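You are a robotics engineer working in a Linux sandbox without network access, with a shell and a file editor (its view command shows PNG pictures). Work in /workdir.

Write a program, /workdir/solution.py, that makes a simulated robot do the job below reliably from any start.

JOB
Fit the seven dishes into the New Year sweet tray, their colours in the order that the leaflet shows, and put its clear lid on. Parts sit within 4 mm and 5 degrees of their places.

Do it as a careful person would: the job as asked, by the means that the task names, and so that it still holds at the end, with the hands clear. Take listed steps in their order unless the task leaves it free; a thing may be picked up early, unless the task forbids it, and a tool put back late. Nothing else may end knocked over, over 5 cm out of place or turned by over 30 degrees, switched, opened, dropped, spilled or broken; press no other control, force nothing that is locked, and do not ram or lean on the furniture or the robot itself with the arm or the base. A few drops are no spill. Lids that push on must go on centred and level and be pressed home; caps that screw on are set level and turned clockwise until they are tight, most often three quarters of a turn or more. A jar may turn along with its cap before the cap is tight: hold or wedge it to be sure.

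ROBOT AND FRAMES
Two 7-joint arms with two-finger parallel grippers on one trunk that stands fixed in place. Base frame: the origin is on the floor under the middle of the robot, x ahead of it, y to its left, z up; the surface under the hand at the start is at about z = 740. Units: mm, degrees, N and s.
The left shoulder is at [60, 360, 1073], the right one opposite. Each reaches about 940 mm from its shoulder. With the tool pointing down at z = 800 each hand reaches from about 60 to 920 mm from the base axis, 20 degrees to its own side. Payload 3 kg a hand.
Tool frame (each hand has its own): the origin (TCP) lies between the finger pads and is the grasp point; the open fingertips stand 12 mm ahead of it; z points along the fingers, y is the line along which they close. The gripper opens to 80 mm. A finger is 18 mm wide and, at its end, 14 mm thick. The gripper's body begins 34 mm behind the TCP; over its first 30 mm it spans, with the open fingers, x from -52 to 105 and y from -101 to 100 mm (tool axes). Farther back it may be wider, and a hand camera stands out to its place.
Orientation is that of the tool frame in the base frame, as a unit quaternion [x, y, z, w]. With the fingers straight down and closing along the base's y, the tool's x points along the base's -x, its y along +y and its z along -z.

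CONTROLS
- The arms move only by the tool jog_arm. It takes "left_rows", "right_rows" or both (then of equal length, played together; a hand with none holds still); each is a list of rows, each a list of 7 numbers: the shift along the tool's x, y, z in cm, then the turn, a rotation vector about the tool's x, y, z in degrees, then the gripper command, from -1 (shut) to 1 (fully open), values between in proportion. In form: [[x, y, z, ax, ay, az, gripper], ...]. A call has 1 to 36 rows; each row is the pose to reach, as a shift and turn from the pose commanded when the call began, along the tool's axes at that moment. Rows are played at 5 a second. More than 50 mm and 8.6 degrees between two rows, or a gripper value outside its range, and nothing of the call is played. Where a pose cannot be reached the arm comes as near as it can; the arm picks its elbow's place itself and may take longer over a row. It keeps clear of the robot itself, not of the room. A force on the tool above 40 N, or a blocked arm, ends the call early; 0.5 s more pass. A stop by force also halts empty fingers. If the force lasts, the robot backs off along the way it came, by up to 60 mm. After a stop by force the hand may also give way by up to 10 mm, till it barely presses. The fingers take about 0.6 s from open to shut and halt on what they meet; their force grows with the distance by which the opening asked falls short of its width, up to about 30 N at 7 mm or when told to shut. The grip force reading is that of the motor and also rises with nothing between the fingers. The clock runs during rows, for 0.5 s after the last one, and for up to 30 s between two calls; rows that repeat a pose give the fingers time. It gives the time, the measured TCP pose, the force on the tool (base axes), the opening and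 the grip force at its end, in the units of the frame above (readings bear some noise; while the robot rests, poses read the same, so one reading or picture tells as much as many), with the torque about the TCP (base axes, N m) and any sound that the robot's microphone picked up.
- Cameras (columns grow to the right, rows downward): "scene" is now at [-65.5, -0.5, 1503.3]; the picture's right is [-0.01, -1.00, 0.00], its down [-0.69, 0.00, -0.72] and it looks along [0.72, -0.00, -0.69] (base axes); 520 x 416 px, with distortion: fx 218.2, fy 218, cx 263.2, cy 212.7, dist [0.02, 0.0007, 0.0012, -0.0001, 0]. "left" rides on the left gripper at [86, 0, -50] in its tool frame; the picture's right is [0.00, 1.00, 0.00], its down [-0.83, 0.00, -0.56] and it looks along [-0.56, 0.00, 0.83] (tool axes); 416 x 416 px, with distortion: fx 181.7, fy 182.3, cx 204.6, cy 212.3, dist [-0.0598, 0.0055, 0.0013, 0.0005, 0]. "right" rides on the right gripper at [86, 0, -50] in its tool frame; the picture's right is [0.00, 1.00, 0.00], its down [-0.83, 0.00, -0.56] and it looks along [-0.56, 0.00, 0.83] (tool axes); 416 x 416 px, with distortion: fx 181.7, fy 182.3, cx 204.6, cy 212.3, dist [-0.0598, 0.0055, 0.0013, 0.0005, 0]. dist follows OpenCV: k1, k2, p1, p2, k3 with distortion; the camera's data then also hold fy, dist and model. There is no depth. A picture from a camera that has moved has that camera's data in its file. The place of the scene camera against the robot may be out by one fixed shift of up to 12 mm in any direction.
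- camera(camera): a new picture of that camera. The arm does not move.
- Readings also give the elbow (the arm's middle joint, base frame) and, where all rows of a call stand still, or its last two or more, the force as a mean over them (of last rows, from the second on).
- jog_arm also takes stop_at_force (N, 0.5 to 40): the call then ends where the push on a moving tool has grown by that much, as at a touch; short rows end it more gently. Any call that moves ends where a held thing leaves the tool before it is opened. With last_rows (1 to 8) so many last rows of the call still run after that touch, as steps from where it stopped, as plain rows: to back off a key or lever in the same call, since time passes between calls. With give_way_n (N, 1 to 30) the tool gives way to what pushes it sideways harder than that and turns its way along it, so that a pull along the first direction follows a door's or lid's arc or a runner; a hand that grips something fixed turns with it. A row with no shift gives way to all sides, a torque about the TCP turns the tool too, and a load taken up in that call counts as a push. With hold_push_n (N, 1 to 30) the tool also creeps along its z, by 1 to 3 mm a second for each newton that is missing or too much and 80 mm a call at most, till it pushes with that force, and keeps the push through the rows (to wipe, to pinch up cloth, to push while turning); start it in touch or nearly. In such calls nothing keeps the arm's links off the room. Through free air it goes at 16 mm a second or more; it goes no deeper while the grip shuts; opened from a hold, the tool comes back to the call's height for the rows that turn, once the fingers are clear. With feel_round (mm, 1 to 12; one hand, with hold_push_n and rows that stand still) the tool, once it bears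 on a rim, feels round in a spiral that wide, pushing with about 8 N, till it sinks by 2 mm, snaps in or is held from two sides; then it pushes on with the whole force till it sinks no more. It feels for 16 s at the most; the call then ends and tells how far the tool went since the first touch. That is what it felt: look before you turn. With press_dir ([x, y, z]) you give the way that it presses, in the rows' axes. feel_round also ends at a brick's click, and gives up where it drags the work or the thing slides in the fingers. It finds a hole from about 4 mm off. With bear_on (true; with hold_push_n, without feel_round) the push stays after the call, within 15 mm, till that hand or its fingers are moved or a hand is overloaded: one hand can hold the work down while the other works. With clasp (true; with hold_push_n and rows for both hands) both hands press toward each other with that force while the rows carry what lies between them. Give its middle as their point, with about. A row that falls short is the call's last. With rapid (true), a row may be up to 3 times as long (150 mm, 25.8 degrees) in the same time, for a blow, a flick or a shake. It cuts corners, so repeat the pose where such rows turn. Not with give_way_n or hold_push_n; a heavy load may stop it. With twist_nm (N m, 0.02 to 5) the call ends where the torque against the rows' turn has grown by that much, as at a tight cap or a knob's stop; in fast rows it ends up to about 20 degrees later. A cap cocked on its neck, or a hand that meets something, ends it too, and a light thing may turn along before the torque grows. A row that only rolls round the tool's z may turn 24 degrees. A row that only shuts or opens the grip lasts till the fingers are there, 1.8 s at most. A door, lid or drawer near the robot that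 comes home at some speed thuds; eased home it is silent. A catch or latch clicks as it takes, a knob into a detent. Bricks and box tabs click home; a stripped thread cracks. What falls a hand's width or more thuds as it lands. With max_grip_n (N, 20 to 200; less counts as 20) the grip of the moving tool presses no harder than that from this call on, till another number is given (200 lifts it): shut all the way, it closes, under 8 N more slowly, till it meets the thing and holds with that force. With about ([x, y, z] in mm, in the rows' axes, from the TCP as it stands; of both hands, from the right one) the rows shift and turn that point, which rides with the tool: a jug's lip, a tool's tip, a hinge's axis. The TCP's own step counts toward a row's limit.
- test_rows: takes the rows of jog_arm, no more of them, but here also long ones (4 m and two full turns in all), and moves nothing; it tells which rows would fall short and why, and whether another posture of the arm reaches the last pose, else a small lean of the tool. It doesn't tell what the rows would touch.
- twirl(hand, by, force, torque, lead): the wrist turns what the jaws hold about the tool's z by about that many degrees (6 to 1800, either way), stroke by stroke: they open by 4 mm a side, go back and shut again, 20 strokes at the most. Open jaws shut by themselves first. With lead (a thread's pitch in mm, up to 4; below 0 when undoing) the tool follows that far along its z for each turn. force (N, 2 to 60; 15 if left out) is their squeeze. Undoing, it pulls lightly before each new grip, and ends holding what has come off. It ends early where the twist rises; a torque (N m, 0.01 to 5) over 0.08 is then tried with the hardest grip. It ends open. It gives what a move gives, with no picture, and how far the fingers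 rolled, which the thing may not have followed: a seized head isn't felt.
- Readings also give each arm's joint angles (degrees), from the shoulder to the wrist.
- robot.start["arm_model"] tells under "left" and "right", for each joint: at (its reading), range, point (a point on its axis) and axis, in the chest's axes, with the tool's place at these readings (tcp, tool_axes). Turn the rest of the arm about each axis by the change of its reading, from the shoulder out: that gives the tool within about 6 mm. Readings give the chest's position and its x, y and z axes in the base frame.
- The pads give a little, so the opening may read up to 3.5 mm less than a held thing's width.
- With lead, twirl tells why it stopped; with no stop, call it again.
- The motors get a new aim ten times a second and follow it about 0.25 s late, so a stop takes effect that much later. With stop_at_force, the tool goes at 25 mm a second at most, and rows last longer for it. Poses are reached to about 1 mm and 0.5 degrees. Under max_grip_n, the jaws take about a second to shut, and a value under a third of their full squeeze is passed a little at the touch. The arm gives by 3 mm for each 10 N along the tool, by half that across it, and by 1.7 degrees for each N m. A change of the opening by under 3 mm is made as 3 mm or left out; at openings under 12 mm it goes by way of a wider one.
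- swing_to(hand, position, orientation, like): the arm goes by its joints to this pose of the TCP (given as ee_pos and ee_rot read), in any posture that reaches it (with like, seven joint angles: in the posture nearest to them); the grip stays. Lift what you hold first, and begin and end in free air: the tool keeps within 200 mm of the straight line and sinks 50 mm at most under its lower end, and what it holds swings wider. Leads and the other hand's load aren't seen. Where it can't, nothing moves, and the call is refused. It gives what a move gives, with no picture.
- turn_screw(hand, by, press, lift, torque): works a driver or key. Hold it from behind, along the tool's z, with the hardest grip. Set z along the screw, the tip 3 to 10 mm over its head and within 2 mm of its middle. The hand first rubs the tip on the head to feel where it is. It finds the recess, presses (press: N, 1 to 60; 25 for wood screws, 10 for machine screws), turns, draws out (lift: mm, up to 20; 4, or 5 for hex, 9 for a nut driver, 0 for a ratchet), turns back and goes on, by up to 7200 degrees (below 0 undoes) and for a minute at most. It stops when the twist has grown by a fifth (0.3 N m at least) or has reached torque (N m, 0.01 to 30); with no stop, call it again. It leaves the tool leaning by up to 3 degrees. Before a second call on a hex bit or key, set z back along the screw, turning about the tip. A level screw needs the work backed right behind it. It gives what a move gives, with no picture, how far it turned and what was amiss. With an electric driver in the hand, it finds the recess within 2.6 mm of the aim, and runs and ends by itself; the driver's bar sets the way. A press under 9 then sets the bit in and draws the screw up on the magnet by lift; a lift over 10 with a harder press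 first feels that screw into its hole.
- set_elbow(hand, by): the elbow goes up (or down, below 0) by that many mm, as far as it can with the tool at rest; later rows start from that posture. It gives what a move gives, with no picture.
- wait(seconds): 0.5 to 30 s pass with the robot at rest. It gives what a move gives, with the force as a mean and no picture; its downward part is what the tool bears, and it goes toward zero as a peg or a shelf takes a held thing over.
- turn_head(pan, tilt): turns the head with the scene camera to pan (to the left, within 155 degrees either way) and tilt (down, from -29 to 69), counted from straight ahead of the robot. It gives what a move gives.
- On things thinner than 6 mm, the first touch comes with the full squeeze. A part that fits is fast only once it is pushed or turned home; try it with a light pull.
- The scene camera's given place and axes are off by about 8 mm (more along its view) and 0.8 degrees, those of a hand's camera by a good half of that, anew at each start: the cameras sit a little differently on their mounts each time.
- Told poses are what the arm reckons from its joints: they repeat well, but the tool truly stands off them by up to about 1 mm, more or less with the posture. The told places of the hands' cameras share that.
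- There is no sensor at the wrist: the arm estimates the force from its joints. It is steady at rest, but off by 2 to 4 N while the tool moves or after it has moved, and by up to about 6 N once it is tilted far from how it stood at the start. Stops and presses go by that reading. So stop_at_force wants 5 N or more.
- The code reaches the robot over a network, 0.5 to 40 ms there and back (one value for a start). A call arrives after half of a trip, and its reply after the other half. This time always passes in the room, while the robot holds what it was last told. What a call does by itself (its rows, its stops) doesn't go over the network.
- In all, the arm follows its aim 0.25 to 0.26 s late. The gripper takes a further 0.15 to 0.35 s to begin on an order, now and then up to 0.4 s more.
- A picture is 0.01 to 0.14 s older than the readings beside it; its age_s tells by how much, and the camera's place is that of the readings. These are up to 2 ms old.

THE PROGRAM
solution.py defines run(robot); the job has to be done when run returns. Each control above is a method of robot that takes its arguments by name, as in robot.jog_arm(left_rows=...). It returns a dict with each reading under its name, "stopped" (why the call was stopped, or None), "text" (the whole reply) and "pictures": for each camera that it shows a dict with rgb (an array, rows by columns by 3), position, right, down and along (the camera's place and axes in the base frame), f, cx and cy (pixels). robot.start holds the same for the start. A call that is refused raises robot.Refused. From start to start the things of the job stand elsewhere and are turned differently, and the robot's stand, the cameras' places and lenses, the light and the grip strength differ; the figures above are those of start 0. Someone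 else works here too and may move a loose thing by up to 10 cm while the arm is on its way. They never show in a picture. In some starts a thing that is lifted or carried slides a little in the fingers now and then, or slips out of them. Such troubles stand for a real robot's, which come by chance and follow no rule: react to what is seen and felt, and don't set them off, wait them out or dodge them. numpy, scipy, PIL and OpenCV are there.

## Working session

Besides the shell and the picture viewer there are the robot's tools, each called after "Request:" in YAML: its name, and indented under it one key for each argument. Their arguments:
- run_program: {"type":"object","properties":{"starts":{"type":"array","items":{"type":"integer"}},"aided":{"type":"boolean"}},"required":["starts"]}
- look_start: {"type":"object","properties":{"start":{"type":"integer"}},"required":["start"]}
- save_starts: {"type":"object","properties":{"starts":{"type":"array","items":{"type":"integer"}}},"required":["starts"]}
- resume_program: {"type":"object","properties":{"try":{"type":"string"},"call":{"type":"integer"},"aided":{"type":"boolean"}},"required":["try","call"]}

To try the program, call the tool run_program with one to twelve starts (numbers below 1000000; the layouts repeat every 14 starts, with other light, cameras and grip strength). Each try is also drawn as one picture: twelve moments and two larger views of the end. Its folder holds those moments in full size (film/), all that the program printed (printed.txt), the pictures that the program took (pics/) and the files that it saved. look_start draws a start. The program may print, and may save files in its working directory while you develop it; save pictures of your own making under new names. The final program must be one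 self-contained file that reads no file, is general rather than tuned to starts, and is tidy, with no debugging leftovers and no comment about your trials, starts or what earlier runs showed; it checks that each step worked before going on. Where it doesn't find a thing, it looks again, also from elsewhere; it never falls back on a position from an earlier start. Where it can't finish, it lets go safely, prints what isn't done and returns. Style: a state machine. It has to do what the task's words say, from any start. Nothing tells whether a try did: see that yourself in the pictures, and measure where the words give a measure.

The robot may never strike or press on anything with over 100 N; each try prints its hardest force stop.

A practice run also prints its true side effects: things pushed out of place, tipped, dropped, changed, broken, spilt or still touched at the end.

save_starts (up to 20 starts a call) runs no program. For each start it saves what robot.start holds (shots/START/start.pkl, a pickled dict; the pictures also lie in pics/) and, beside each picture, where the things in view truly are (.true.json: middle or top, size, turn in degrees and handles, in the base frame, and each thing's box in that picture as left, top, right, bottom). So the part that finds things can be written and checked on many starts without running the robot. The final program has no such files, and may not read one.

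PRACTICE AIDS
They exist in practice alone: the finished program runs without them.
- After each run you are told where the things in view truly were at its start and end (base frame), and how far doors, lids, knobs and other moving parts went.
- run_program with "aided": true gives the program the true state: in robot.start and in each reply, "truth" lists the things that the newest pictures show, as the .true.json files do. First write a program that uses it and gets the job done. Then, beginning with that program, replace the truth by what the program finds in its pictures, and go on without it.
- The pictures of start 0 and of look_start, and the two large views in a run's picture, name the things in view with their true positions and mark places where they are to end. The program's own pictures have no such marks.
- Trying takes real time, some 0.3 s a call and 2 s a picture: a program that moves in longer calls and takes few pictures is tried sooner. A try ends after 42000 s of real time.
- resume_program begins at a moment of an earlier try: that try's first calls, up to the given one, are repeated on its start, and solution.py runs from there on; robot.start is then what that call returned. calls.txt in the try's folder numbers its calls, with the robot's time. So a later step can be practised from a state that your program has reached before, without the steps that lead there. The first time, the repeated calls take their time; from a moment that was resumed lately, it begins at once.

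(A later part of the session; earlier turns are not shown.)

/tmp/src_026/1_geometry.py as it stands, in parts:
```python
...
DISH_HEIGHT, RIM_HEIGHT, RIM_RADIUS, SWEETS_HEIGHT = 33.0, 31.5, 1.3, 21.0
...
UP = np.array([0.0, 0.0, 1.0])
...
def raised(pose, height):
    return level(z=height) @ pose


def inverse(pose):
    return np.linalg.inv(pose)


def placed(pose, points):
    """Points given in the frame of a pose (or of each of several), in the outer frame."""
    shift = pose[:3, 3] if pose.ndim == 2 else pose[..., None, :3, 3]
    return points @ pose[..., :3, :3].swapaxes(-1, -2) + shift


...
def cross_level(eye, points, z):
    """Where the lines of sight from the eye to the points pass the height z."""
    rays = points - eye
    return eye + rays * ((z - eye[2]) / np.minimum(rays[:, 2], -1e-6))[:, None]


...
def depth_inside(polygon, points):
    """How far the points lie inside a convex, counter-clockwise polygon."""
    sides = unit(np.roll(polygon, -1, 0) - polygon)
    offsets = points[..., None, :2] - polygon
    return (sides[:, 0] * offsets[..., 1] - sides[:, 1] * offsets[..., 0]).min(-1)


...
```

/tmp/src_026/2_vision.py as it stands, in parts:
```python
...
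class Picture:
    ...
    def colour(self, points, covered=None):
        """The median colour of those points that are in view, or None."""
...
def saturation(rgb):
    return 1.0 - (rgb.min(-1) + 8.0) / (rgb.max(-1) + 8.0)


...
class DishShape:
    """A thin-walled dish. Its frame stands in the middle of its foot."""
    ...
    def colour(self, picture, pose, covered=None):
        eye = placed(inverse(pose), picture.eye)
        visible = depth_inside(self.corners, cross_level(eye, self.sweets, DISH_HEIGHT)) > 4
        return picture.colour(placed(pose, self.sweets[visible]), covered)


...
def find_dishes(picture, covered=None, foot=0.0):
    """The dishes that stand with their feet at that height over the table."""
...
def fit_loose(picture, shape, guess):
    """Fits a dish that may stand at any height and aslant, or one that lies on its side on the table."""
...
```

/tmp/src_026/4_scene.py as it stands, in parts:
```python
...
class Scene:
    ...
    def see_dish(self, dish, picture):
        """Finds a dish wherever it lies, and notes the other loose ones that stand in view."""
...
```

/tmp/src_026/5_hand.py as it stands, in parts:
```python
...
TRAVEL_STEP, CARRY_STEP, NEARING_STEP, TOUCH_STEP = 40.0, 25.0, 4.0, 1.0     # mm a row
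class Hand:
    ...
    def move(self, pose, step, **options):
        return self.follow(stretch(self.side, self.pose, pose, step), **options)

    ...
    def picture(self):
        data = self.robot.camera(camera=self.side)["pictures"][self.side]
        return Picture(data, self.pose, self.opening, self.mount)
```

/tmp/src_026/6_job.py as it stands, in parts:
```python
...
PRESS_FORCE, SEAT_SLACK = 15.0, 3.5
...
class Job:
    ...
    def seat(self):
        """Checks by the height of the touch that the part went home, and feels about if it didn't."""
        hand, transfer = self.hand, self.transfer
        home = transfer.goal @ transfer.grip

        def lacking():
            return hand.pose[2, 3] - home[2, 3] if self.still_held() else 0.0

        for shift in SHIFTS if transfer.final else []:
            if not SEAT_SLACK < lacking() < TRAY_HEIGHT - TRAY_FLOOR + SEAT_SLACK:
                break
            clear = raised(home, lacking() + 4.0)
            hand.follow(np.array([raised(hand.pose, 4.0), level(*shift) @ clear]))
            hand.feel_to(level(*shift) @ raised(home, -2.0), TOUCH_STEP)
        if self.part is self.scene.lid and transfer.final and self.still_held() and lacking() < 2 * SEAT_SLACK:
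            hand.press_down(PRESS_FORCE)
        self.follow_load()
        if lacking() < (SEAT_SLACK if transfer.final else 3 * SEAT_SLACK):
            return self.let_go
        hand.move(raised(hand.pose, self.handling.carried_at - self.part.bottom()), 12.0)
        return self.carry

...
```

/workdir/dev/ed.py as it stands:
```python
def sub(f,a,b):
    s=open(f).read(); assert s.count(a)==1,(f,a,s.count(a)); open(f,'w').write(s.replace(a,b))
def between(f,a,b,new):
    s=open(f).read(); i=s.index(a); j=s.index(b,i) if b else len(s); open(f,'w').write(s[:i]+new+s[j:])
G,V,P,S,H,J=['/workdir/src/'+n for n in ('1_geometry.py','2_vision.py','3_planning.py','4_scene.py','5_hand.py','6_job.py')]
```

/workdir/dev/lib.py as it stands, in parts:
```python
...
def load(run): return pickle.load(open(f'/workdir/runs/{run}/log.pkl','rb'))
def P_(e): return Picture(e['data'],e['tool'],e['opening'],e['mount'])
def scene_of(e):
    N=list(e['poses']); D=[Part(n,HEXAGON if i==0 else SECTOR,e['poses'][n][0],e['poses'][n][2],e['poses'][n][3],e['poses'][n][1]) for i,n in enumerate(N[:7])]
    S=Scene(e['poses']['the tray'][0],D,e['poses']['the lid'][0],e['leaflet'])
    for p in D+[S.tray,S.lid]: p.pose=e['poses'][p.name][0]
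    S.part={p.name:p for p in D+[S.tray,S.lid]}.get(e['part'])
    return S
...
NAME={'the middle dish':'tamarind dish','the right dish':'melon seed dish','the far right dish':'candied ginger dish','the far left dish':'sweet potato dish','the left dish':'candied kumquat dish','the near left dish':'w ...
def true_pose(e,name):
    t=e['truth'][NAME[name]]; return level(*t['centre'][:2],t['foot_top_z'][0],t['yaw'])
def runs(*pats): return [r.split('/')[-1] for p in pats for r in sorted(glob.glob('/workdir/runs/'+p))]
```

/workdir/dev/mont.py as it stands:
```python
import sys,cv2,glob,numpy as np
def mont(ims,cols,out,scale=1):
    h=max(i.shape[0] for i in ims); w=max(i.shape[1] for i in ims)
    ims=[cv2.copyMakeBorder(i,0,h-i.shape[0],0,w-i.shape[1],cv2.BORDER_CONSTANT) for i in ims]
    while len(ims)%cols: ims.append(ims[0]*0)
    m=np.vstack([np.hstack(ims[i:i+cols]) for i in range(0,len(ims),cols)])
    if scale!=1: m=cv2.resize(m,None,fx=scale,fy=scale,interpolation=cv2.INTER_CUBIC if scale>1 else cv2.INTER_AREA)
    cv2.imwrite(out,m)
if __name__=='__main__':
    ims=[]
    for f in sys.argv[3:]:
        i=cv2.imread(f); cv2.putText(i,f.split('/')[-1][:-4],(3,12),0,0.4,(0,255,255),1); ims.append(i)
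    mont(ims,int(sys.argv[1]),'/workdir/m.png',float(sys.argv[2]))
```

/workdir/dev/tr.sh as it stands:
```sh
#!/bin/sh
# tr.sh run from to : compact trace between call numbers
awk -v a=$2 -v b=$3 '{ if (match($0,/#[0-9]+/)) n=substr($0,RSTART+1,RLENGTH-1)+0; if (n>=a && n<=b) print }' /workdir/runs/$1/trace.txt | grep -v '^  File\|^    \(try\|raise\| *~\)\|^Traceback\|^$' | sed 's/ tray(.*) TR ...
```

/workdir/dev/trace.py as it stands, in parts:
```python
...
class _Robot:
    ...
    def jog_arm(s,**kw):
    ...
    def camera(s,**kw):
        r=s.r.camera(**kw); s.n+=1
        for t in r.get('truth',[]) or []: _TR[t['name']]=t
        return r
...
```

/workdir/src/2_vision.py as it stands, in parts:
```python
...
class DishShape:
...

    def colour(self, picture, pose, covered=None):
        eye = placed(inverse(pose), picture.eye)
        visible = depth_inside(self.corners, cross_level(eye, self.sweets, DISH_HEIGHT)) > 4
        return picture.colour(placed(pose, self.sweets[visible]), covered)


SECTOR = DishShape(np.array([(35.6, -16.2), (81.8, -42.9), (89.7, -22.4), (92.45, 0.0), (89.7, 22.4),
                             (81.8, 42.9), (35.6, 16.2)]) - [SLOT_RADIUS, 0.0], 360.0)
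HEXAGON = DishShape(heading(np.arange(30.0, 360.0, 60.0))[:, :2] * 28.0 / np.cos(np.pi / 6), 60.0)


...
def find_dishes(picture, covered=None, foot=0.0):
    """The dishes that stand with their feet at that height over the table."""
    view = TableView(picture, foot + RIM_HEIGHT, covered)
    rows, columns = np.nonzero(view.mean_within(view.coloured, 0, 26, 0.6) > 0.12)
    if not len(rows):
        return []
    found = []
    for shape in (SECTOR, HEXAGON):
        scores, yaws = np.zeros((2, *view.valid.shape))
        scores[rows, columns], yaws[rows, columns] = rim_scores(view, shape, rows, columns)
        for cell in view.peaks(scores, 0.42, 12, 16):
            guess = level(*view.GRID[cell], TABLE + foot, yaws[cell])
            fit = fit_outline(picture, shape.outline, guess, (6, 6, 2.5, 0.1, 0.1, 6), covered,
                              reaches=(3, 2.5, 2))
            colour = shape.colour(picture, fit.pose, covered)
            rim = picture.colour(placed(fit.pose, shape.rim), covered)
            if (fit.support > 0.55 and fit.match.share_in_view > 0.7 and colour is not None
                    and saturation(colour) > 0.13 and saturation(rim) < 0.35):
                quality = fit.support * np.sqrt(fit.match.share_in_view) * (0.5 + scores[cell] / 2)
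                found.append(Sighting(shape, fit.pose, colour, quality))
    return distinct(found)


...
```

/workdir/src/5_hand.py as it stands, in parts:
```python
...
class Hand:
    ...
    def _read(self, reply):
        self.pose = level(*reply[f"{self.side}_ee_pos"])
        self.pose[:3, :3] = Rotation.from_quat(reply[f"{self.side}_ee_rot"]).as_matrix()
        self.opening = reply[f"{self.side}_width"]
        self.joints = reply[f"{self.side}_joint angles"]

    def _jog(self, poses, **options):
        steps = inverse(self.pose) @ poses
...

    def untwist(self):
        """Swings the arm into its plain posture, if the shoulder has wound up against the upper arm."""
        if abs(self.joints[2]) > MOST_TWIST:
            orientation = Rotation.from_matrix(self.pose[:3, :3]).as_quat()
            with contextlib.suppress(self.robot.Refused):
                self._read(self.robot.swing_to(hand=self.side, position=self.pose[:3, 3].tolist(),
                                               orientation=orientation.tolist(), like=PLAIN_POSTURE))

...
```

Request:
run_program:
  starts: [6,9,10,11,12]
  aided: true

```text
start 6: the program ran to its end; ended at 692 s after 345 calls; force stops 0; side effects: none; picture: runs/026_start6/film.png
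truly, at the start (base frame, mm): lacquer sweet tray middle [794.0, -33.0, 751.0], turned -95.0 degrees; melon seed dish middle [651.0, 169.0, 756.0], turned -90.0 degrees; candied ginger dish middle [868.0, 284.0, 756.0], turned 72.0 degrees; sweet potato dish middle [614.0, -163.0, 756.0], turned 179.0 degrees; candied kumquat dish middle [818.0, 148.0, 756.0], turned -100.0 degrees; winter melon dish middle [673.0, 264.0, 756.0], turned 101.0 degrees; candied coconut dish middle [623.0, 77.0, 756.0], turned -2.0 degrees; tamarind dish middle [628.0, -401.0, 756.0], turned -69.0 degrees; clear tray lid middle [820.0, -332.0, 773.0], turned -97.0 degrees
truly, at the end (base frame, mm): lacquer sweet tray middle [752.0, -42.0, 751.0], turned -114.0 degrees; melon seed dish middle [726.0, -100.0, 765.0], turned -113.0 degrees; candied ginger dish middle [791.0, -94.0, 765.0], turned -53.0 degrees; sweet potato dish middle [816.0, -37.0, 765.0], turned 6.0 degrees; candied kumquat dish middle [779.0, 16.0, 765.0], turned 66.0 degrees; winter melon dish middle [715.0, 8.0, 765.0], turned 127.0 degrees; candied coconut dish middle [690.0, -50.0, 765.0], turned -174.0 degrees; tamarind dish middle [752.0, -43.0, 765.0], turned 7.0 degrees; clear tray lid middle [753.0, -42.0, 782.0], turned -92.0 degrees
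The seven dishes sit in the tray in the leaflet's order, and the lid is on.
RESULT OK worst [2.1 1. ] {'drop': 0, 'forced': 7, 'retry': 0, 'feel': 5, 'swing': 0, 'search': 2, 'aside': 0, 'nogrip': 0} cpu 73

start 9: the program ran to its end; ended at 694 s after 344 calls; force stops 0; side effects: none; picture: runs/026_start9/film.png
truly, at the start (base frame, mm): lacquer sweet tray middle [814.0, -71.0, 751.0], turned -82.0 degrees; melon seed dish middle [643.0, 151.0, 756.0], turned -87.0 degrees; candied ginger dish middle [842.0, 289.0, 756.0], turned 88.0 degrees; sweet potato dish middle [636.0, -133.0, 756.0], turned -167.0 degrees; candied kumquat dish middle [847.0, 195.0, 756.0], turned -115.0 degrees; winter melon dish middle [692.0, 295.0, 756.0], turned 128.0 degrees; candied coconut dish middle [606.0, 13.0, 756.0], turned 4.0 degrees; tamarind dish middle [612.0, -354.0, 756.0], turned -62.0 degrees; clear tray lid middle [833.0, -378.0, 773.0], turned -87.0 degrees
truly, at the end (base frame, mm): lacquer sweet tray middle [772.0, -71.0, 751.0], turned -61.0 degrees; melon seed dish middle [803.0, -128.0, 765.0], turned -62.0 degrees; candied ginger dish middle [837.0, -73.0, 765.0], turned -1.0 degrees; sweet potato dish middle [807.0, -16.0, 765.0], turned 58.0 degrees; candied kumquat dish middle [743.0, -14.0, 765.0], turned 119.0 degrees; winter melon dish middle [709.0, -70.0, 765.0], turned 178.0 degrees; candied coconut dish middle [739.0, -126.0, 765.0], turned -122.0 degrees; tamarind dish middle [772.0, -71.0, 765.0], turned -61.0 degrees; clear tray lid middle [774.0, -70.0, 782.0], turned -88.0 degrees
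The seven dishes sit in the tray in the leaflet's order, and the lid is on.
RESULT OK worst [2.3 1. ] {'drop': 0, 'forced': 7, 'retry': 0, 'feel': 0, 'swing': 0, 'search': 2, 'aside': 0, 'nogrip': 1} cpu 72

start 10: the program ran to its end; ended at 700 s after 350 calls; force stops 0; side effects: none; picture: runs/026_start10/film.png
truly, at the start (base frame, mm): lacquer sweet tray middle [794.0, -94.0, 751.0], turned -93.0 degrees; melon seed dish middle [685.0, 161.0, 756.0], turned -79.0 degrees; candied ginger dish middle [858.0, 246.0, 756.0], turned 87.0 degrees; sweet potato dish middle [622.0, -250.0, 756.0], turned -171.0 degrees; candied kumquat dish middle [862.0, 103.0, 756.0], turned -90.0 degrees; winter melon dish middle [626.0, 278.0, 756.0], turned 107.0 degrees; candied coconut dish middle [624.0, -3.0, 756.0], turned -10.0 degrees; tamarind dish middle [634.0, -400.0, 756.0], turned -61.0 degrees; clear tray lid middle [814.0, -337.0, 773.0], turned -85.0 degrees
truly, at the end (base frame, mm): lacquer sweet tray middle [754.0, -82.0, 751.0], turned -111.0 degrees; melon seed dish middle [731.0, -140.0, 765.0], turned -111.0 degrees; candied ginger dish middle [793.0, -130.0, 765.0], turned -51.0 degrees; sweet potato dish middle [817.0, -71.0, 765.0], turned 9.0 degrees; candied kumquat dish middle [777.0, -21.0, 765.0], turned 69.0 degrees; winter melon dish middle [715.0, -32.0, 765.0], turned 129.0 degrees; candied coconut dish middle [692.0, -90.0, 765.0], turned -171.0 degrees; tamarind dish middle [753.0, -82.0, 765.0], turned -51.0 degrees; clear tray lid middle [754.0, -80.0, 782.0], turned -76.0 degrees
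The seven dishes sit in the tray in the leaflet's order, and the lid is on.
RESULT OK worst [2.3 0. ] {'drop': 1, 'forced': 7, 'retry': 0, 'feel': 0, 'swing': 1, 'search': 1, 'aside': 0, 'nogrip': 0} cpu 75

start 11: the program ran to its end; ended at 541 s after 258 calls; force stops 0; side effects: none; picture: runs/026_start11/film.png
truly, at the start (base frame, mm): lacquer sweet tray middle [791.0, -60.0, 751.0], turned -89.0 degrees; melon seed dish middle [714.0, 131.0, 756.0], turned -85.0 degrees; candied ginger dish middle [847.0, 283.0, 756.0], turned 111.0 degrees; sweet potato dish middle [618.0, -132.0, 756.0], turned -174.0 degrees; candied kumquat dish middle [848.0, 111.0, 756.0], turned -109.0 degrees; winter melon dish middle [705.0, 301.0, 756.0], turned 96.0 degrees; candied coconut dish middle [603.0, 95.0, 756.0], turned -4.0 degrees; tamarind dish middle [609.0, -320.0, 756.0], turned -73.0 degrees; clear tray lid middle [818.0, -359.0, 773.0], turned -88.0 degrees
truly, at the end (base frame, mm): lacquer sweet tray middle [749.0, -48.0, 751.0], turned -68.0 degrees; melon seed dish middle [717.0, 89.0, 770.0], turned -156.0 degrees; candied ginger dish middle [847.0, 283.0, 756.0], turned 111.0 degrees; sweet potato dish middle [618.0, -132.0, 756.0], turned -174.0 degrees; candied kumquat dish middle [848.0, 111.0, 756.0], turned -109.0 degrees; winter melon dish middle [705.0, 301.0, 756.0], turned 96.0 degrees; candied coconut dish middle [603.0, 95.0, 756.0], turned -4.0 degrees; tamarind dish middle [749.0, -49.0, 765.0], turned 113.0 degrees; clear tray lid middle [818.0, -359.0, 773.0], turned -88.0 degrees
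Stopped: can't find the right dish
Not in place: the right dish, the far right dish, the far left dish, the left dish, the near left dish, the near right dish, the lid.
RESULT FAILED worst [341.7 139. ] {'drop': 0, 'forced': 2, 'retry': 0, 'feel': 0, 'swing': 1, 'search': 4, 'aside': 0, 'nogrip': 0} cpu 111

start 12: the program ran to its end; ended at 616 s after 304 calls; force stops 1, the hardest at 40 N; side effects: none; picture: runs/026_start12/film.png
truly, at the start (base frame, mm): lacquer sweet tray middle [811.0, -67.0, 751.0], turned -87.0 degrees; melon seed dish middle [667.0, 153.0, 756.0], turned -81.0 degrees; candied ginger dish middle [859.0, 286.0, 756.0], turned 112.0 degrees; sweet potato dish middle [613.0, -116.0, 756.0], turned -168.0 degrees; candied kumquat dish middle [788.0, 105.0, 756.0], turned -94.0 degrees; winter melon dish middle [714.0, 261.0, 756.0], turned 126.0 degrees; candied coconut dish middle [624.0, 38.0, 756.0], turned 17.0 degrees; tamarind dish middle [595.0, -360.0, 756.0], turned -69.0 degrees; clear tray lid middle [808.0, -353.0, 773.0], turned -86.0 degrees
truly, at the end (base frame, mm): lacquer sweet tray middle [772.0, -58.0, 751.0], turned -67.0 degrees; melon seed dish middle [798.0, -117.0, 765.0], turned -66.0 degrees; candied ginger dish middle [836.0, -66.0, 765.0], turned -7.0 degrees; sweet potato dish middle [812.0, -7.0, 765.0], turned 53.0 degrees; candied kumquat dish middle [748.0, 0.0, 765.0], turned 114.0 degrees; winter melon dish middle [710.0, -51.0, 765.0], turned 173.0 degrees; candied coconut dish middle [735.0, -109.0, 765.0], turned -127.0 degrees; tamarind dish middle [772.0, -59.0, 765.0], turned -7.0 degrees; clear tray lid middle [774.0, -59.0, 782.0], turned -94.0 degrees
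The seven dishes sit in the tray in the leaflet's order, and the lid is on.
RESULT OK worst [2.2 1. ] {'drop': 0, 'forced': 7, 'retry': 0, 'feel': 0, 'swing': 0, 'search': 1, 'aside': 0, 'nogrip': 1} cpu 65
```

```bash
cd /workdir/dev && ./tr.sh 026_start11 70 400 200 | head -70; echo ------; grep -n "40\.\|force\|Force" ../runs/026_start12/trace.txt | grep -v "FORCED" | grep "jog" | grep -v "push on\|touch" | head
```

```text
#71 align>lower (683.8 -194.1 815.9 y139.6 t51.9) TRUE [696, -190] y100 t51 z782 
#74 seat>let_go (684 -194.6 760.8 y139.5 t52) 
#78 check>choose (683.8 -195.1 740 y141.7 t0) TRUE [683, -197] y82 t0 z740 
#78 choose>approach the middle dish right final tilt 15 m185/91 roll 42/64 cost 0.3 goal (749.5 -44.8 749 y172.3 t0) 
#80 approach>grip (682.7 -196 740 y142 t0) TRUE [683, -197] y82 t0 z740 
     held: slip [-1.6 -0.7  1.5] [ 0.8 -0.1  0.4] sup 0.90
#86 align>carry (748.9 -42.4 792.2 y172 t1.1) TRUE [749, -44] y112 t0 z793 rel(-4.2 2.1 43.2 y-120.5 t1.1) 
     held: slip [-0.3 -0.4  0.3] [ 0.1 -0.1  0.2] sup 0.88
#88 align>lower (749.1 -46.7 792.5 y172.6 t0.3) TRUE [749, -49] y113 t1 z793 rel(0.1 0.6 43.5 y-120.1 t0.3) 
#92 seat>let_go (748.3 -46.4 748 y172.6 t0.4) 
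#96 check>choose (748.9 -48.2 749.6 y173.2 t0.4) TRUE [749, -49] y113 t0 z749 rel(0.9 -0.1 0.6 y-119.4 t0.4) SEATED 
#96 choose>approach the right dish right final tilt 20 m54/116 roll 87/123 cost 0.4 goal (773.3 -106.3 749 y-67.4 t0) 
#98 approach>grip (714.1 132.7 740 y-84.9 t0) TRUE [714, 131] y-85 t0 z740 
     #103 jog 13 [742.6, 34.3, 830.4] F [0.6, -0.2, 2] w 0 FORCED DROP 
#103 carry>let_go w0 
#107 check>search (753.5 62.9 793.5 y-81.1 t0.1) TRUE [717, 89] y-156 t90 z716 rel(-163.9 46.8 44.5 y-13.7 t0.1) 
#110 search>choose (709.5 -88.5 750.1 y-126.8 t3.7) TRUE [717, 89] y-156 t90 z716 
#110 choose>approach the right dish right final tilt 15 m58/41 roll 6/67 cost 0.6 goal (774.3 -107.6 749 y-67.5 t0) 
#112 approach>search (709.5 -88.5 750.1 y-126.8 t3.7) TRUE [717, 89] y-156 t90 z716 
#143 search>choose (684.6 -65 764.9 y-130.9 t3.2) TRUE [717, 89] y-156 t90 z716 [16.6s]
#144 choose>approach the right dish right final tilt 15 m143/102 roll 52/122 cost 0.4 goal (774.3 -105.5 749 y-68.3 t0) 
#146 approach>search (684.6 -65 764.9 y-130.9 t3.2) TRUE [717, 89] y-156 t90 z716 
#196 search>choose (683.6 -64.2 765.7 y-131.4 t4) TRUE [717, 89] y-156 t90 z716 [26.3s]
#197 choose>approach the right dish right final tilt 10 m65/55 roll -64/6 cost 0.4 goal (774.3 -105.7 749 y-68.5 t0) 
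#199 approach>search (683.6 -64.2 765.7 y-131.4 t4) TRUE [717, 89] y-156 t90 z716 
     #214 swing [-65.1, 13.3, 50.1, 121.3, -12.9, 50.9, -7.4] [-16.9, 8.7, 0.4, 121.5, 0.1, 50.1, -16.5] None
<run_path>.Failure: can't find the right dish
#257 give_up>None  
RESULT FAILED worst [341.7 139. ] {'drop': 0, 'forced': 2, 'retry': 0, 'feel': 0, 'swing': 1, 'search': 4, 'aside': 0, 'nogrip': 0}
------
16:     #39 jog 9 [727.4, -117.8, 773.0] F [-0.4, 0.9, 0.8] w 24.2 stopped in row 9 (right hand): the force on the tool changed by as much as  
34:     #77 jog 4 [752.3, -78.9, 784.7] F [-1.5, 0.0, 0.4] w 20.2 stopped in row 1 (right hand): the force on the tool passed its limit at 40 
67:     #163 jog 21 [813.4, 23.3, 783.7] F [-2.8, -0.5, 1.3] w 2.6 stopped in row 21 (left hand): the force on the tool changed by as much as  
79:     #193 jog 2 [718.2, -12.3, 786.3] F [-0.7, 0.1, -1.0] w 2.2 stopped in row 2 (right hand): the force on the tool changed by as much as  
91:     #223 jog 2 [706.5, -83.3, 787.0] F [-2.6, 1.2, -0.6] w 2.2 stopped in row 2 (left hand): the force on the tool changed by as much as w 
```

View /workdir/runs/026_start11/film.png

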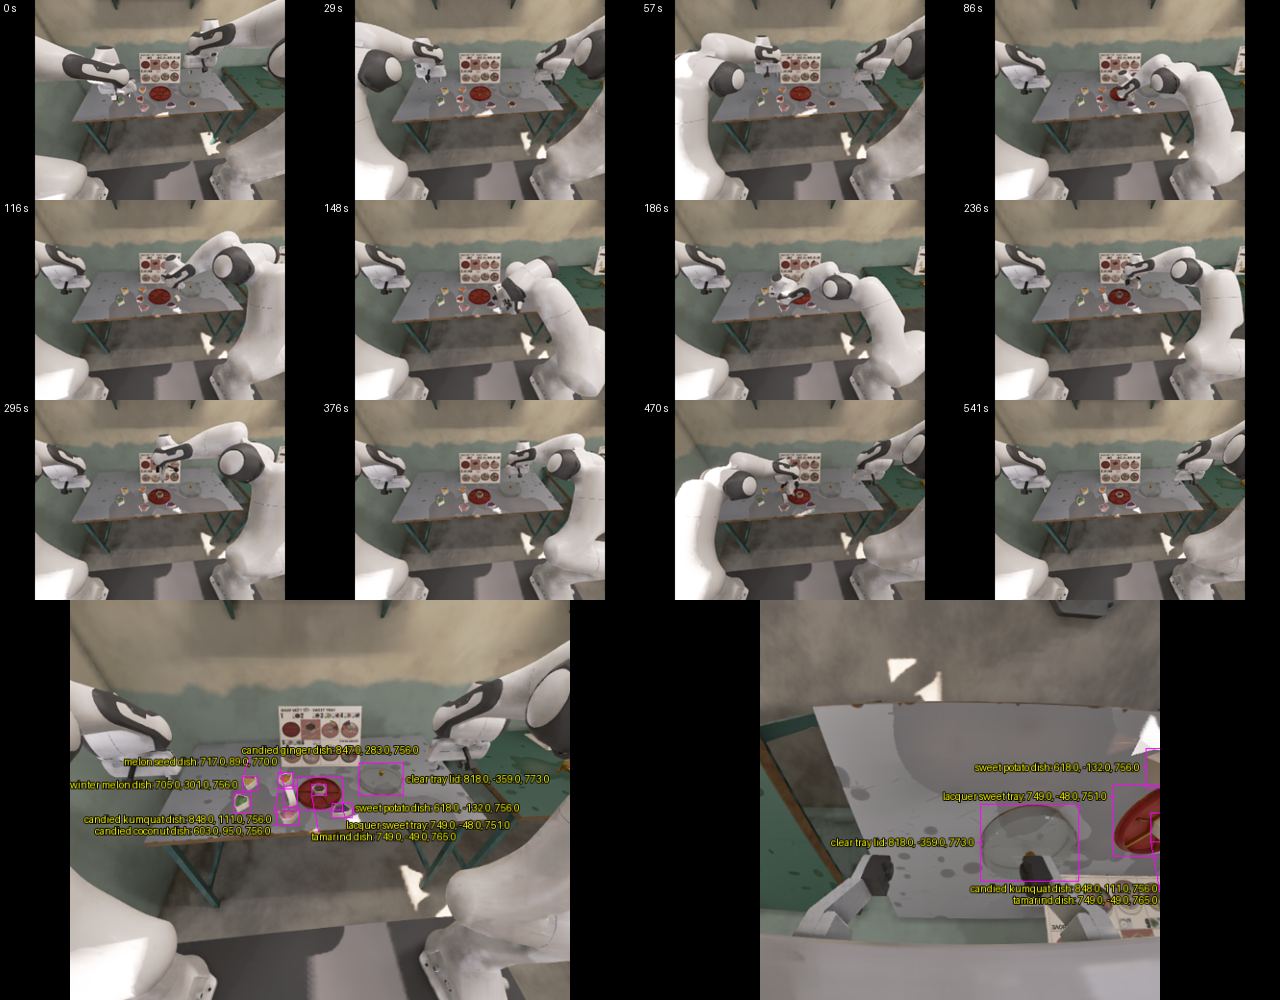

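```bash
cd /workdir/dev && cat show.py; cat t23.py; python - <<'E'
from lib import *
L=load('026_start11'); print([(e['n'],e['state']) for e in L if e['n']>100 and e['n']<150])
E
python show.py 026_start11:107 026_start11:110 026_start11:143 026_start11:112; ./tr.sh 026_start12 60 90
```

```text
from lib import *
ims=[]
for a in sys.argv[1:]:
  run,n=a.split(':'); L=load(run)
  e=min(L,key=lambda e:abs(e['n']-int(n))); im=cv2.resize(np.uint8(np.array(e['data']['rgb'])[...,::-1]),None,fx=1.6,fy=1.6,interpolation=cv2.INTER_CUBIC); cv2.putText(im,'%s %d %s'%(run,e['n'],e['state']),(5,20),0,0.6,(255,255,0),2); ims.append(im)
c=min(len(ims),3) if len(ims)!=4 else 2
ims+= [ims[0]*0]*(-len(ims)%c)
cv2.imwrite('../m.png',np.vstack([np.hstack(ims[i:i+c]) for i in range(0,len(ims),c)]))
from lib import *
f_=lambda P:'(%.1f %.1f %.1f ax%.0f t%.0f)'%(*placed(P,UP*16.5),bearing(P[:3,2]),tilt_of(P))
ims=[]
for a in sys.argv[1:]:
    run,n=a.split(':'); e=[e for e in load(run) if e['n']==int(n)][0]; S=scene_of(e); p=P_(e); d=S.part
    t=e['truth'][NAME[d.name]]; print(a,t['centre'],t['yaw'],t['tilt'],'own h%.0f s%.2f'%(hue(d.colour),saturation(d.colour)))
    F=[(g,fit_loose(p,d.shape,g)) for pa in patches_of(p,d.colour,[o.colour for o in S.dishes if o is not d])[:4] for g in fallen_guesses(p,d.shape,pa)]
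    F.sort(key=lambda x:-x[1].support)
    for g,f in F[:3]:
        c=d.shape.colour(p,f.pose); r=p.colour(placed(f.pose,d.shape.rim))
        print('  ',f_(g),'->',f_(f.pose),'%.2f %.2f'%(f.support,f.match.share_in_view),'%.1f'%d.bottom(f.pose),None if c is None else 'h%.0f s%.2f'%(hue(c),saturation(c)),'rim s%.2f'%saturation(r))
    ok=S.see_dish(d,p); print('  ',ok,f_(d.pose))
    im=draw(p,[],k=3,mask=False)
    if F: drawfit(im,p,F[0][1],3)
    u=np.int32(p.project(placed(d.pose,UP*16.5) if ok else np.array(t['centre']))*3); x0,y0=np.clip(u-240,0,416*3-480); ims.append(im[y0:y0+480,x0:x0+480])
ims+=[ims[0]*0]*(-len(ims)%3)
cv2.imwrite('../m.png',np.vstack([np.hstack(ims[i:i+3]) for i in range(0,len(ims),3)]))
[(107, 'check'), (110, 'search'), (112, 'approach'), (115, 'search'), (117, 'search'), (119, 'search'), (121, 'search'), (123, 'search'), (125, 'search'), (128, 'search'), (131, 'search'), (135, 'search'), (137, 'search'), (139, 'search'), (141, 'search'), (143, 'search'), (146, 'approach'), (149, 'search')]
     #60 jog 20 [712.5, -167.8, 829.5] F [-0.4, -1.5, -0.9] w 0 FORCED DROP 
#60 carry>let_go w0 
#64 check>choose (720.6 -166.9 752.7 y68.4 t27.3) TRUE [718, -174] y-49 t27 z732 rel(81.7 -90 3.7 y136 t27.3) 
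#64 choose>approach the middle dish right final tilt 15 m192/76 roll 27/65 cost 0.3 goal (772.7 -57 749 y112.4 t0) 
#66 approach>grip (720.2 -166.4 753 y68.6 t26.6) TRUE [718, -174] y-49 t27 z732 
     held: slip [-1.2  0.1  1.3] [ 1.3 -0.3  0.7] sup 0.97
#72 align>lower (773.3 -56.3 792.5 y111.8 t1.6) TRUE [773, -57] y-8 t0 z793 rel(-1 2.6 43.5 y179.2 t1.6) 
#76 seat>let_go (771.4 -58.4 747.8 y112.4 t0.1) 
     #77 jog 4 [752.3, -78.9, 784.7] F [-1.5, 0, 0.4] w 20.2  1 (right hand): the force on the tool passed its limit at 40 
#80 check>choose (771.6 -59.2 749.7 y112.9 t0.3) TRUE [772, -59] y-7 t0 z749 rel(0.8 -0.2 0.7 y-179.6 t0.3) SEATED 
#80 choose>approach the right dish right final tilt 15 m65/85 roll 89/124 cost 0.3 goal (796 -117.5 749 y-67.4 t0) 
#82 approach>grip (666.9 153 740 y-81.4 t0) TRUE [667, 153] y-81 t0 z740 
     #87 jog 16 [741.7, -8.1, 828.7] F [-1.2, 1.4, 0.1] w 0 FORCED DROP 
#87 carry>let_go w0 
```

View /workdir/m.png

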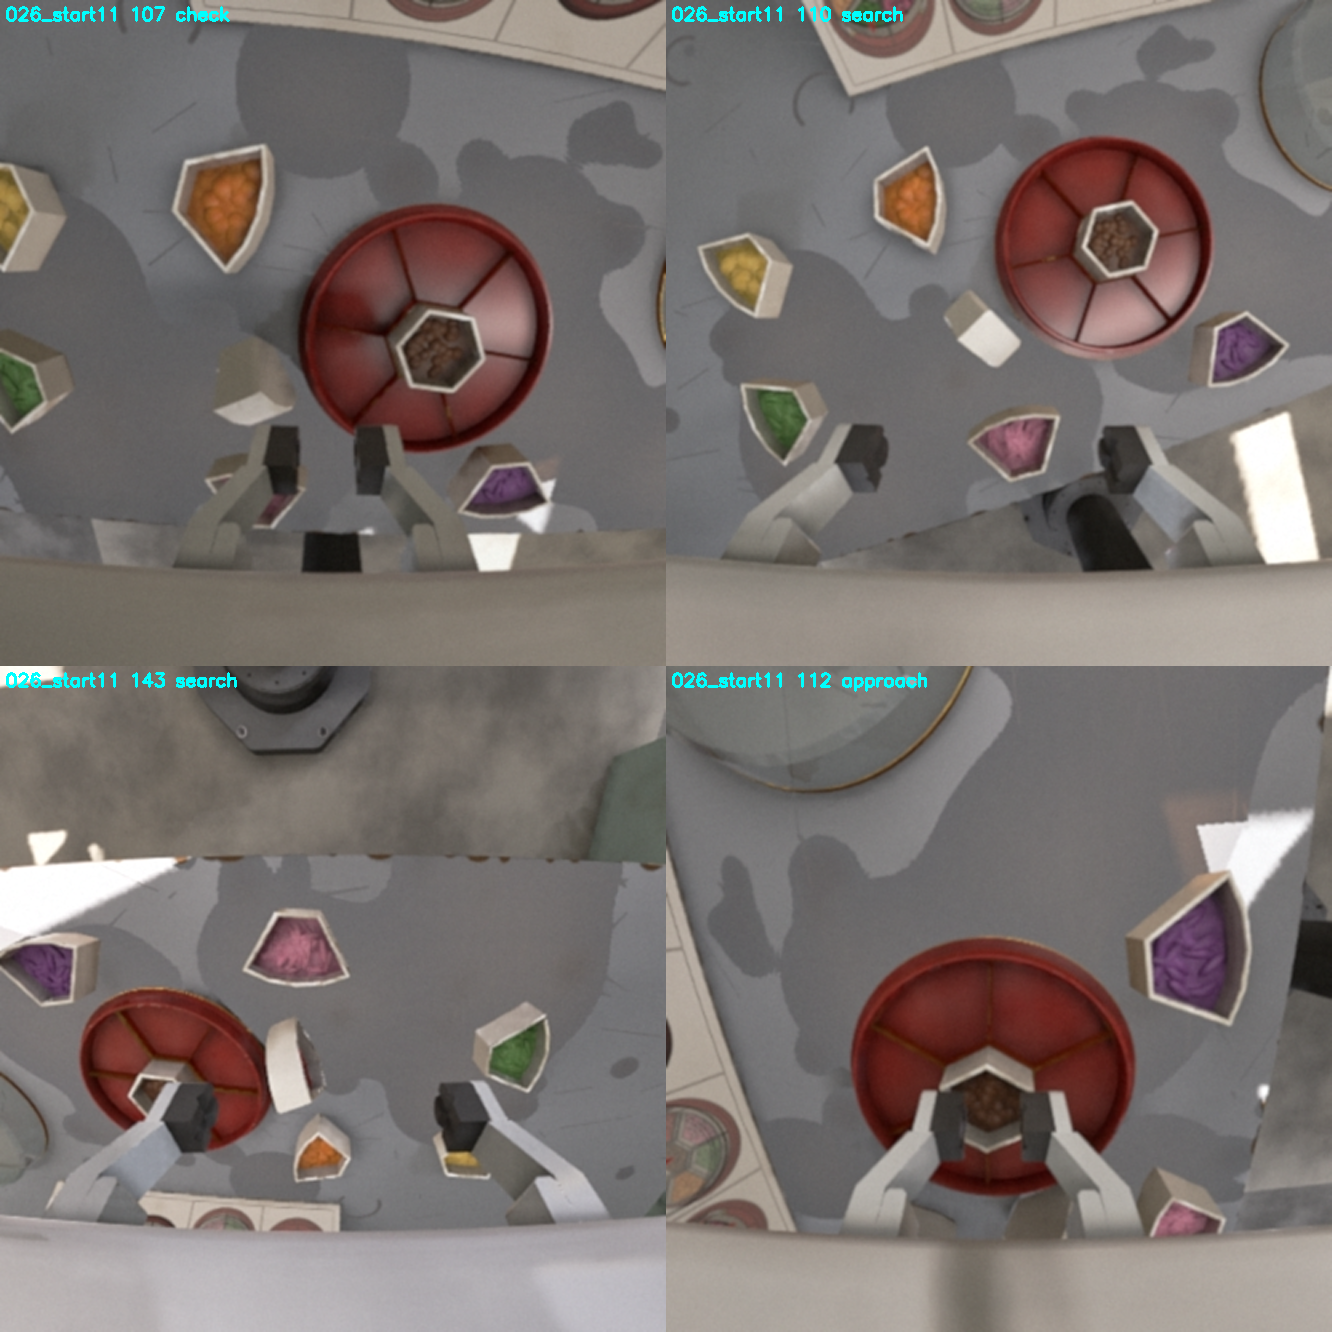

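```bash
cd /workdir/runs/026_start12 && sed -n 72,80p calls.txt | cut -c1-400; cd /workdir/dev; grep -l "passed its limit" ../runs/*/trace.txt | head; grep -h "passed its limit" ../runs/*/trace.txt | cut -c1-170
```

```text
72 139.0 s camera
73 140.0 s jog_arm
74 142.1 s jog_arm
75 146.8 s jog_arm
76 147.7 s jog_arm
77 148.7 s jog_arm
78 150.6 s jog_arm
79 151.9 s jog_arm
80 151.9 s camera
../runs/021_start37/trace.txt
../runs/025_start6/trace.txt
../runs/026_start12/trace.txt
     #231 jog 4 [770.7, -68.8, 813.4] F [0.6, 4.1, 3.7] w 43.9 stopped in row 1 (right hand): the force on the tool passed its limit at 71 
     #80 jog 5 [679.3, -211.5, 812.0] F [-3.3, 0.4, 0.4] w 55.9 stopped in row 5 (right hand): the force on the tool passed its limit at 40 
     #94 jog 5 [680.2, -211.9, 812.2] F [-0.3, 0.8, 0.5] w 56.0 stopped in row 5 (right hand): the force on the tool passed its limit at 40 
     #77 jog 4 [752.3, -78.9, 784.7] F [-1.5, 0.0, 0.4] w 20.2 stopped in row 1 (right hand): the force on the tool passed its limit at 40 
```

```bash
cd /workdir/dev && cat > t25.py <<'E'
# rim colour stats of the fits that the robot accepted
from lib import *
from multiprocessing import Pool
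def one(run):
    out=[]; L=load(run)
    for e,nx in zip(L,L[1:]):
        if e['state'] not in('approach','check','search') or not e['poses'] or 'dish' not in e['part'] or NAME[e['part']] not in e['truth']: continue
        t=e['truth'][NAME[e['part']]]; S=scene_of(e); d=S.part; p=P_(e)
        if t['tilt']<3 and t['foot_top_z'][0]<752 and e['state']!='search':
            f=fit_loose(p,d.shape,true_pose(e,d.name))
            if f.support<.6: continue
            pose=f.pose
        else:
            d.seated=False
            if not S.see_dish(d,p): continue
            pose=fit_loose(p,d.shape,d.pose).pose
        err=np.linalg.norm(placed(pose,UP*16.5)-t['centre'])
        c=d.shape.colour(p,pose); r=p.colour(placed(pose,d.shape.rim))
        if c is None or r is None: continue
        out.append((run,e['n'],d.name,t['tilt'],err,saturation(r),r.min()/c.min(),saturation(c)))
    return out
with Pool(2) as P: R=[x for o in P.map(one,runs(*sys.argv[1:]),1) for x in o]
G=[x for x in R if x[4]<7]; print(len(G))
for x in sorted(G,key=lambda x:-x[5])[:8]: print('sat',x[:4],np.array(x[4:]))
for x in sorted(G,key=lambda x:x[6])[:8]: print('ratio',x[:4],np.array(x[4:]))
for x in R:
    if x[4]>=7: print('BAD',x[:4],np.array(x[4:]))
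E
OMP_NUM_THREADS=1 timeout 570 python t25.py '020*' '023*' '026*' 2>&1 | tail -30
```

```text
439
sat ('023_start50', 221, 'the near left dish', 90) [4.55 0.18 2.69 0.33]
sat ('023_start3', 104, 'the far right dish', 35) [3.67 0.16 2.8  0.52]
sat ('020_start17', 211, 'the near right dish', 0) [1.1  0.16 2.31 0.32]
sat ('023_start52', 85, 'the right dish', 0) [2.25 0.15 5.38 0.63]
sat ('026_start9', 201, 'the left dish', 19) [1.08 0.15 3.71 0.61]
sat ('023_start49', 155, 'the far right dish', 0) [1.43 0.15 2.72 0.53]
sat ('026_start9', 141, 'the far right dish', 16) [0.63 0.15 3.14 0.52]
sat ('023_start52', 117, 'the far right dish', 0) [2.59 0.15 3.18 0.54]
ratio ('020_start29', 204, 'the near right dish', 0) [1.44 0.07 1.2  0.31]
ratio ('020_start29', 197, 'the near left dish', 0) [1.77 0.11 1.34 0.39]
ratio ('023_start49', 250, 'the near right dish', 41) [5.07 0.13 1.64 0.32]
ratio ('026_start9', 289, 'the near right dish', 90) [1.92 0.14 1.71 0.28]
ratio ('023_start52', 230, 'the near right dish', 34) [1.82 0.14 1.73 0.31]
ratio ('026_start12', 248, 'the near right dish', 90) [1.63 0.12 1.78 0.3 ]
ratio ('023_start49', 254, 'the near right dish', 41) [1.21 0.1  1.79 0.3 ]
ratio ('023_start49', 101, 'the right dish', 0) [2.46 0.12 1.82 0.48]
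BAD ('026_start11', 110, 'the right dish', 90) [176.96   0.21   1.06   0.27]
BAD ('026_start11', 143, 'the right dish', 90) [155.4    0.61   0.73   0.56]
BAD ('026_start11', 196, 'the right dish', 90) [156.21   0.55   1.01   0.56]
```

```bash
cd /workdir/dev && ./tr.sh 021_start37 205 240 230; ls ../runs/026_start12 ../runs/026_start12/film | head -40; grep -c . ../runs/026_start12/printed.txt
```

```text
     #209 jog 22 [777.6, -94.9, 856.6] F [-0.9, 0.3, -0.5] w 0 FORCED DROP 
#209 carry>let_go w0 
#213 check>choose (780.4 -70 753.4 y-0.3 t8) TRUE [773, -73] y-97 t0 z749 rel(0.6 8.1 4.4 y62.4 t8) 
#213 choose>approach the lid right final tilt 15 m102/82 roll 101/100 cost 0.4 goal (772.8 -73.1 749 y-2.7 t0) 
#215 approach>search (780.4 -70 753.4 y-0.3 t8) TRUE [773, -73] y-97 t0 z749 
#218 search>choose (772.2 -66.6 752 y0.1 t8) TRUE [773, -73] y-97 t0 z749 
#218 choose>approach the lid right final tilt 20 m48/72 roll 42/70 cost 1 goal (774 -74 749 y27.1 t0) 
#220 approach>grip (772.9 -67 752 y0.1 t8) TRUE [773, -73] y-97 t0 z749 
     held: slip [-0.4 -1.   2.4] [ 0.1 -0.   0. ] sup 0.89
#226 align>lower (774.9 -73.1 795.8 y26.9 t0.5) TRUE [776, -75] y-70 t7 z777 rel(1.2 1.2 46.8 y89.8 t0.5) 
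     #229 jog 21 [769.6, -71.2, 810.8] F [-0.6, 0.3, 1] w 21.2  21 (right hand): the force on the tool changed by as much as 
     #230 jog 15 [770.2, -70.9, 810.8] F [-4.1, -3.6, 14.3] w 21.2  
#230 seat>let_go (775 -72.5 749.6 y27 t0.4) 
     #231 jog 4 [770.7, -68.8, 813.4] F [0.6, 4.1, 3.7] w 43.9  1 (right hand): the force on the tool passed its limit at 71 
#234 check>choose (768.5 -70.2 749.8 y27 t0.4) TRUE [767, -72] y-69 t6 z741 rel(-7 11.4 0.8 y92.7 t0.4) 
#234 choose>approach the lid right final tilt 20 m60/67 roll 54/52 cost 0.9 goal (761 -81.3 749 y24.3 t0) 
#236 approach>choose (766.2 -77.9 752.8 y-0.1 t8) TRUE [767, -72] y-69 t6 z741 
#236 choose>approach the lid right final tilt 20 m45/67 roll 60/52 cost 1.1 goal (761.3 -81.7 749 y-5.7 t0) 
#238 approach>grip (766.3 -78.6 752.8 y-0.1 t8) TRUE [767, -72] y-69 t6 z741 
     held: slip [-2.7 -1.2  0.6] [ 0.1 -0.  -0. ] sup 0.79
../runs/026_start12:
calls.txt
film
film.png
log.pkl
pics
printed.txt
solution.py
trace.txt

../runs/026_start12/film:
00_0s.png
01_30s.png
02_62s.png
03_94s.png
04_121s.png
05_155s.png
06_211s.png
07_270s.png
08_338s.png
09_420s.png
10_553s.png
11_616s.png
2
```

```bash
cd /workdir && cat > solution.py <<'E'
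def show(t,r): print(t,r['right_ee_pos'],r['right_ft_force'],r['right_moment'],r['right_width'],r['right_gripper_force'],(r.get('stopped') or '')[:200])
def run(robot):
    show('start',robot.start)
    show('wait',robot.wait(seconds=1))
    r=robot.jog_arm(right_rows=[[0,0,0,0,0,0,-0.5]]*4); show('open',r); print(r['text'][:900])
    show('wait',robot.wait(seconds=1))
    robot.camera(camera='right')
E
```

```text
(no output)
```

Request:
resume_program:
  try: "026_start12"
  call: 76

```text
start 12: the program ran to its end; ended at 152 s after 4 calls; force stops 0; side effects: sweets brown is still touched; picture: runs/027_start12/film.png
truly, at the start (base frame, mm): lacquer sweet tray middle [811.0, -67.0, 751.0], turned -87.0 degrees; melon seed dish middle [667.0, 153.0, 756.0], turned -81.0 degrees; candied ginger dish middle [859.0, 286.0, 756.0], turned 112.0 degrees; sweet potato dish middle [613.0, -116.0, 756.0], turned -168.0 degrees; candied kumquat dish middle [788.0, 105.0, 756.0], turned -94.0 degrees; winter melon dish middle [714.0, 261.0, 756.0], turned 126.0 degrees; candied coconut dish middle [624.0, 38.0, 756.0], turned 17.0 degrees; tamarind dish middle [595.0, -360.0, 756.0], turned -69.0 degrees; clear tray lid middle [808.0, -353.0, 773.0], turned -86.0 degrees
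truly, at the end (base frame, mm): lacquer sweet tray middle [771.0, -58.0, 751.0], turned -67.0 degrees; melon seed dish middle [667.0, 153.0, 756.0], turned -81.0 degrees; candied ginger dish middle [859.0, 286.0, 756.0], turned 112.0 degrees; sweet potato dish middle [613.0, -116.0, 756.0], turned -168.0 degrees; candied kumquat dish middle [788.0, 105.0, 756.0], turned -94.0 degrees; winter melon dish middle [714.0, 261.0, 756.0], turned 126.0 degrees; candied coconut dish middle [624.0, 38.0, 756.0], turned 17.0 degrees; tamarind dish middle [772.0, -58.0, 765.0], turned -7.0 degrees; clear tray lid middle [808.0, -353.0, 773.0], turned -86.0 degrees; leaflet middle [1067.0, -126.0, 873.0], turned -92.0 degrees
start [752.7, -79.2, 785.6] [-0.9, -0.9, 2.0] [0.19, -0.11, -0.21] 2.2 42.1 
wait [752.7, -79.2, 785.6] [-0.9, -1.1, 2.2] [0.19, -0.1, -0.2] 2.2 41.6 
open [752.5, -78.6, 784.7] [-1.3, 0.3, 1.9] [0.15, -0.08, -0.17] 20.2 0.2 
time: 150.9
left_ee_pos: [600.7, 520.2, 982.4]
left_ee_rot: [0.001, 1.0, 0.002, -0.002]
left_ft_force: [0.2, -0.1, -0.2]
left_mean force: [0.25, -0.1, -0.17]
left_moment: [-0.07, 0.1, 0.03]
left_width: 79.9
left_gripper_force: 0.0
left_joint angles: [4.6, 9.3, -21.6, 121.3, 4.2, 50.2, -19.5]
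left_elbow: [189.0, 379.9, 1373.0]
right_ee_pos: [752.5, -78.6, 784.7]
right_ee_rot: [0.94, -0.315, 0.121, 0.053]
right_ft_force: [-1.3, 0.3, 1.9]
right_mean force: [-1.35, -0.08, 2.18]
right_moment: [0.15, -0.08, -0.17]
right_width: 20.2
right_gripper_force: 0.2
right_joint angles: [21.6, 55.1, 3.2, 78.6, -24.7, 42.7, -101.8]
right_elbow: [343.0, -243.1, 1185.9]
right joints allow a turn about the tool's z of: [250.0, -120.0]
chest position: [-0.2, 0.0, 1073.1]
chest axes: [[1.0, 0.0, 0.0001], [0.0, 1.0, 0.0], [-0.0001, 0.0, 1.0]]
head pan, tilt: [-6.1, 44.1]
wait [752.5, -78.6, 784.7] [-1.4, 0.3, 2.0] [0.16, -0.08, -0.16] 20.2 0.0
```

```bash
cd /workdir/dev && python - <<'E'
from ed import *
between(V,'    def colour(self, picture, pose, covered=None):\n        eye','\n\nSECTOR = ','''    def colour(self, picture, pose, covered=None):
        """The colour of the sweets, or None unless they show inside a pale rim."""
        eye = placed(inverse(pose), picture.eye)
        visible = depth_inside(self.corners, cross_level(eye, self.sweets, DISH_HEIGHT)) > 4
        sweets, rim = (picture.colour(placed(pose, points), covered)
                       for points in (self.sweets[visible], self.rim))
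        if sweets is None or rim is None or saturation(rim) > 0.35 or rim.min() < 1.12 * sweets.min():
            return None
        return sweets
''')
sub(V,'''            rim = picture.colour(placed(fit.pose, shape.rim), covered)
            if (fit.support > 0.55 and fit.match.share_in_view > 0.7 and colour is not None
                    and saturation(colour) > 0.13 and saturation(rim) < 0.35):
''','''            if (fit.support > 0.55 and fit.match.share_in_view > 0.7 and colour is not None
                    and saturation(colour) > 0.13):
''')
sub(H,'''        self.joints = reply[f"{self.side}_joint angles"]
''','''        self.joints = reply[f"{self.side}_joint angles"]
        self.push = reply[f"{self.side}_ft_force"][2]
''')
sub(H,'''    def untwist(self):''','''    def ease(self):
        """Takes off most of the downward push, which would bring the opened fingers down on the part."""
        self.move(raised(self.pose, np.clip(0.2 * self.push, 1.0, 3.0)), TOUCH_STEP)

    def untwist(self):''')
sub(J,'''        if lacking() < (SEAT_SLACK if transfer.final else 3 * SEAT_SLACK):
''','''        if lacking() < (SEAT_SLACK if transfer.final else 3 * SEAT_SLACK):
            hand.ease()
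''')
E
cat > t26.py <<'E'
# which true dishes does find_dishes lose by the pale rim test? (survey/calibrate pictures)
from lib import *
import lib
from multiprocessing import Pool
new=DishShape.colour
def old(self,picture,pose,covered=None):
    eye = placed(inverse(pose), picture.eye)
    visible = depth_inside(self.corners, cross_level(eye, self.sweets, DISH_HEIGHT)) > 4
    s,r=(picture.colour(placed(pose, points), covered) for points in (self.sweets[visible], self.rim))
    return None if s is None or r is None or saturation(r)>.35 else s
def one(run):
    out=[]; L=load(run); T=[e for e in L if e['state']=='survey'][-1]['truth']
    for e in L:
        if e['state']!='survey': continue
        p=P_(e); DishShape.colour=old
        for s in find_dishes(p):
            d,n=min((np.hypot(*(s.pose[:2,3]-t['centre'][:2])),k) for k,t in T.items() if 'dish' in k)
            r=p.colour(placed(s.pose,s.shape.rim))
            out.append((run,e['n'],n,d,r.min()/s.colour.min(),s.quality))
    return out
with Pool(2) as P: R=[x for o in P.map(one,runs(*sys.argv[1:]),1) for x in o]
G=[x for x in R if x[3]<8]; print(len(G),len(R))
for x in sorted(G,key=lambda x:x[4])[:14]: print(x[:3],np.array(x[3:]))
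print('false',np.sort([x[4] for x in R if x[3]>=8]))
E
OMP_NUM_THREADS=1 timeout 570 python t26.py '019*' '020*' '023*' '026*' 2>&1 | tail -30
```

```text
475 477
('023_start50', 33, 'candied coconut dish') [1.05 0.99 0.66]
('020_start29', 26, 'candied coconut dish') [2.59 1.28 0.74]
('020_start29', 33, 'candied coconut dish') [0.97 1.32 0.75]
('019_start15', 26, 'candied coconut dish') [1.71 1.65 0.39]
('023_start50', 28, 'candied coconut dish') [2.73 1.75 0.43]
('019_start21', 31, 'candied coconut dish') [0.35 1.75 0.94]
('023_start49', 50, 'candied coconut dish') [0.83 1.75 0.96]
('020_start38', 33, 'candied coconut dish') [2.67 1.79 0.84]
('023_start49', 45, 'melon seed dish') [1.26 1.8  0.56]
('019_start21', 33, 'candied coconut dish') [0.84 1.81 0.95]
('023_start49', 52, 'candied coconut dish') [0.62 1.82 0.98]
('020_start30', 39, 'candied coconut dish') [1.85 1.83 0.94]
('020_start30', 36, 'candied coconut dish') [0.74 1.84 0.9 ]
('020_start38', 28, 'candied coconut dish') [4.24 1.84 0.64]
false [1.08 1.22]
```

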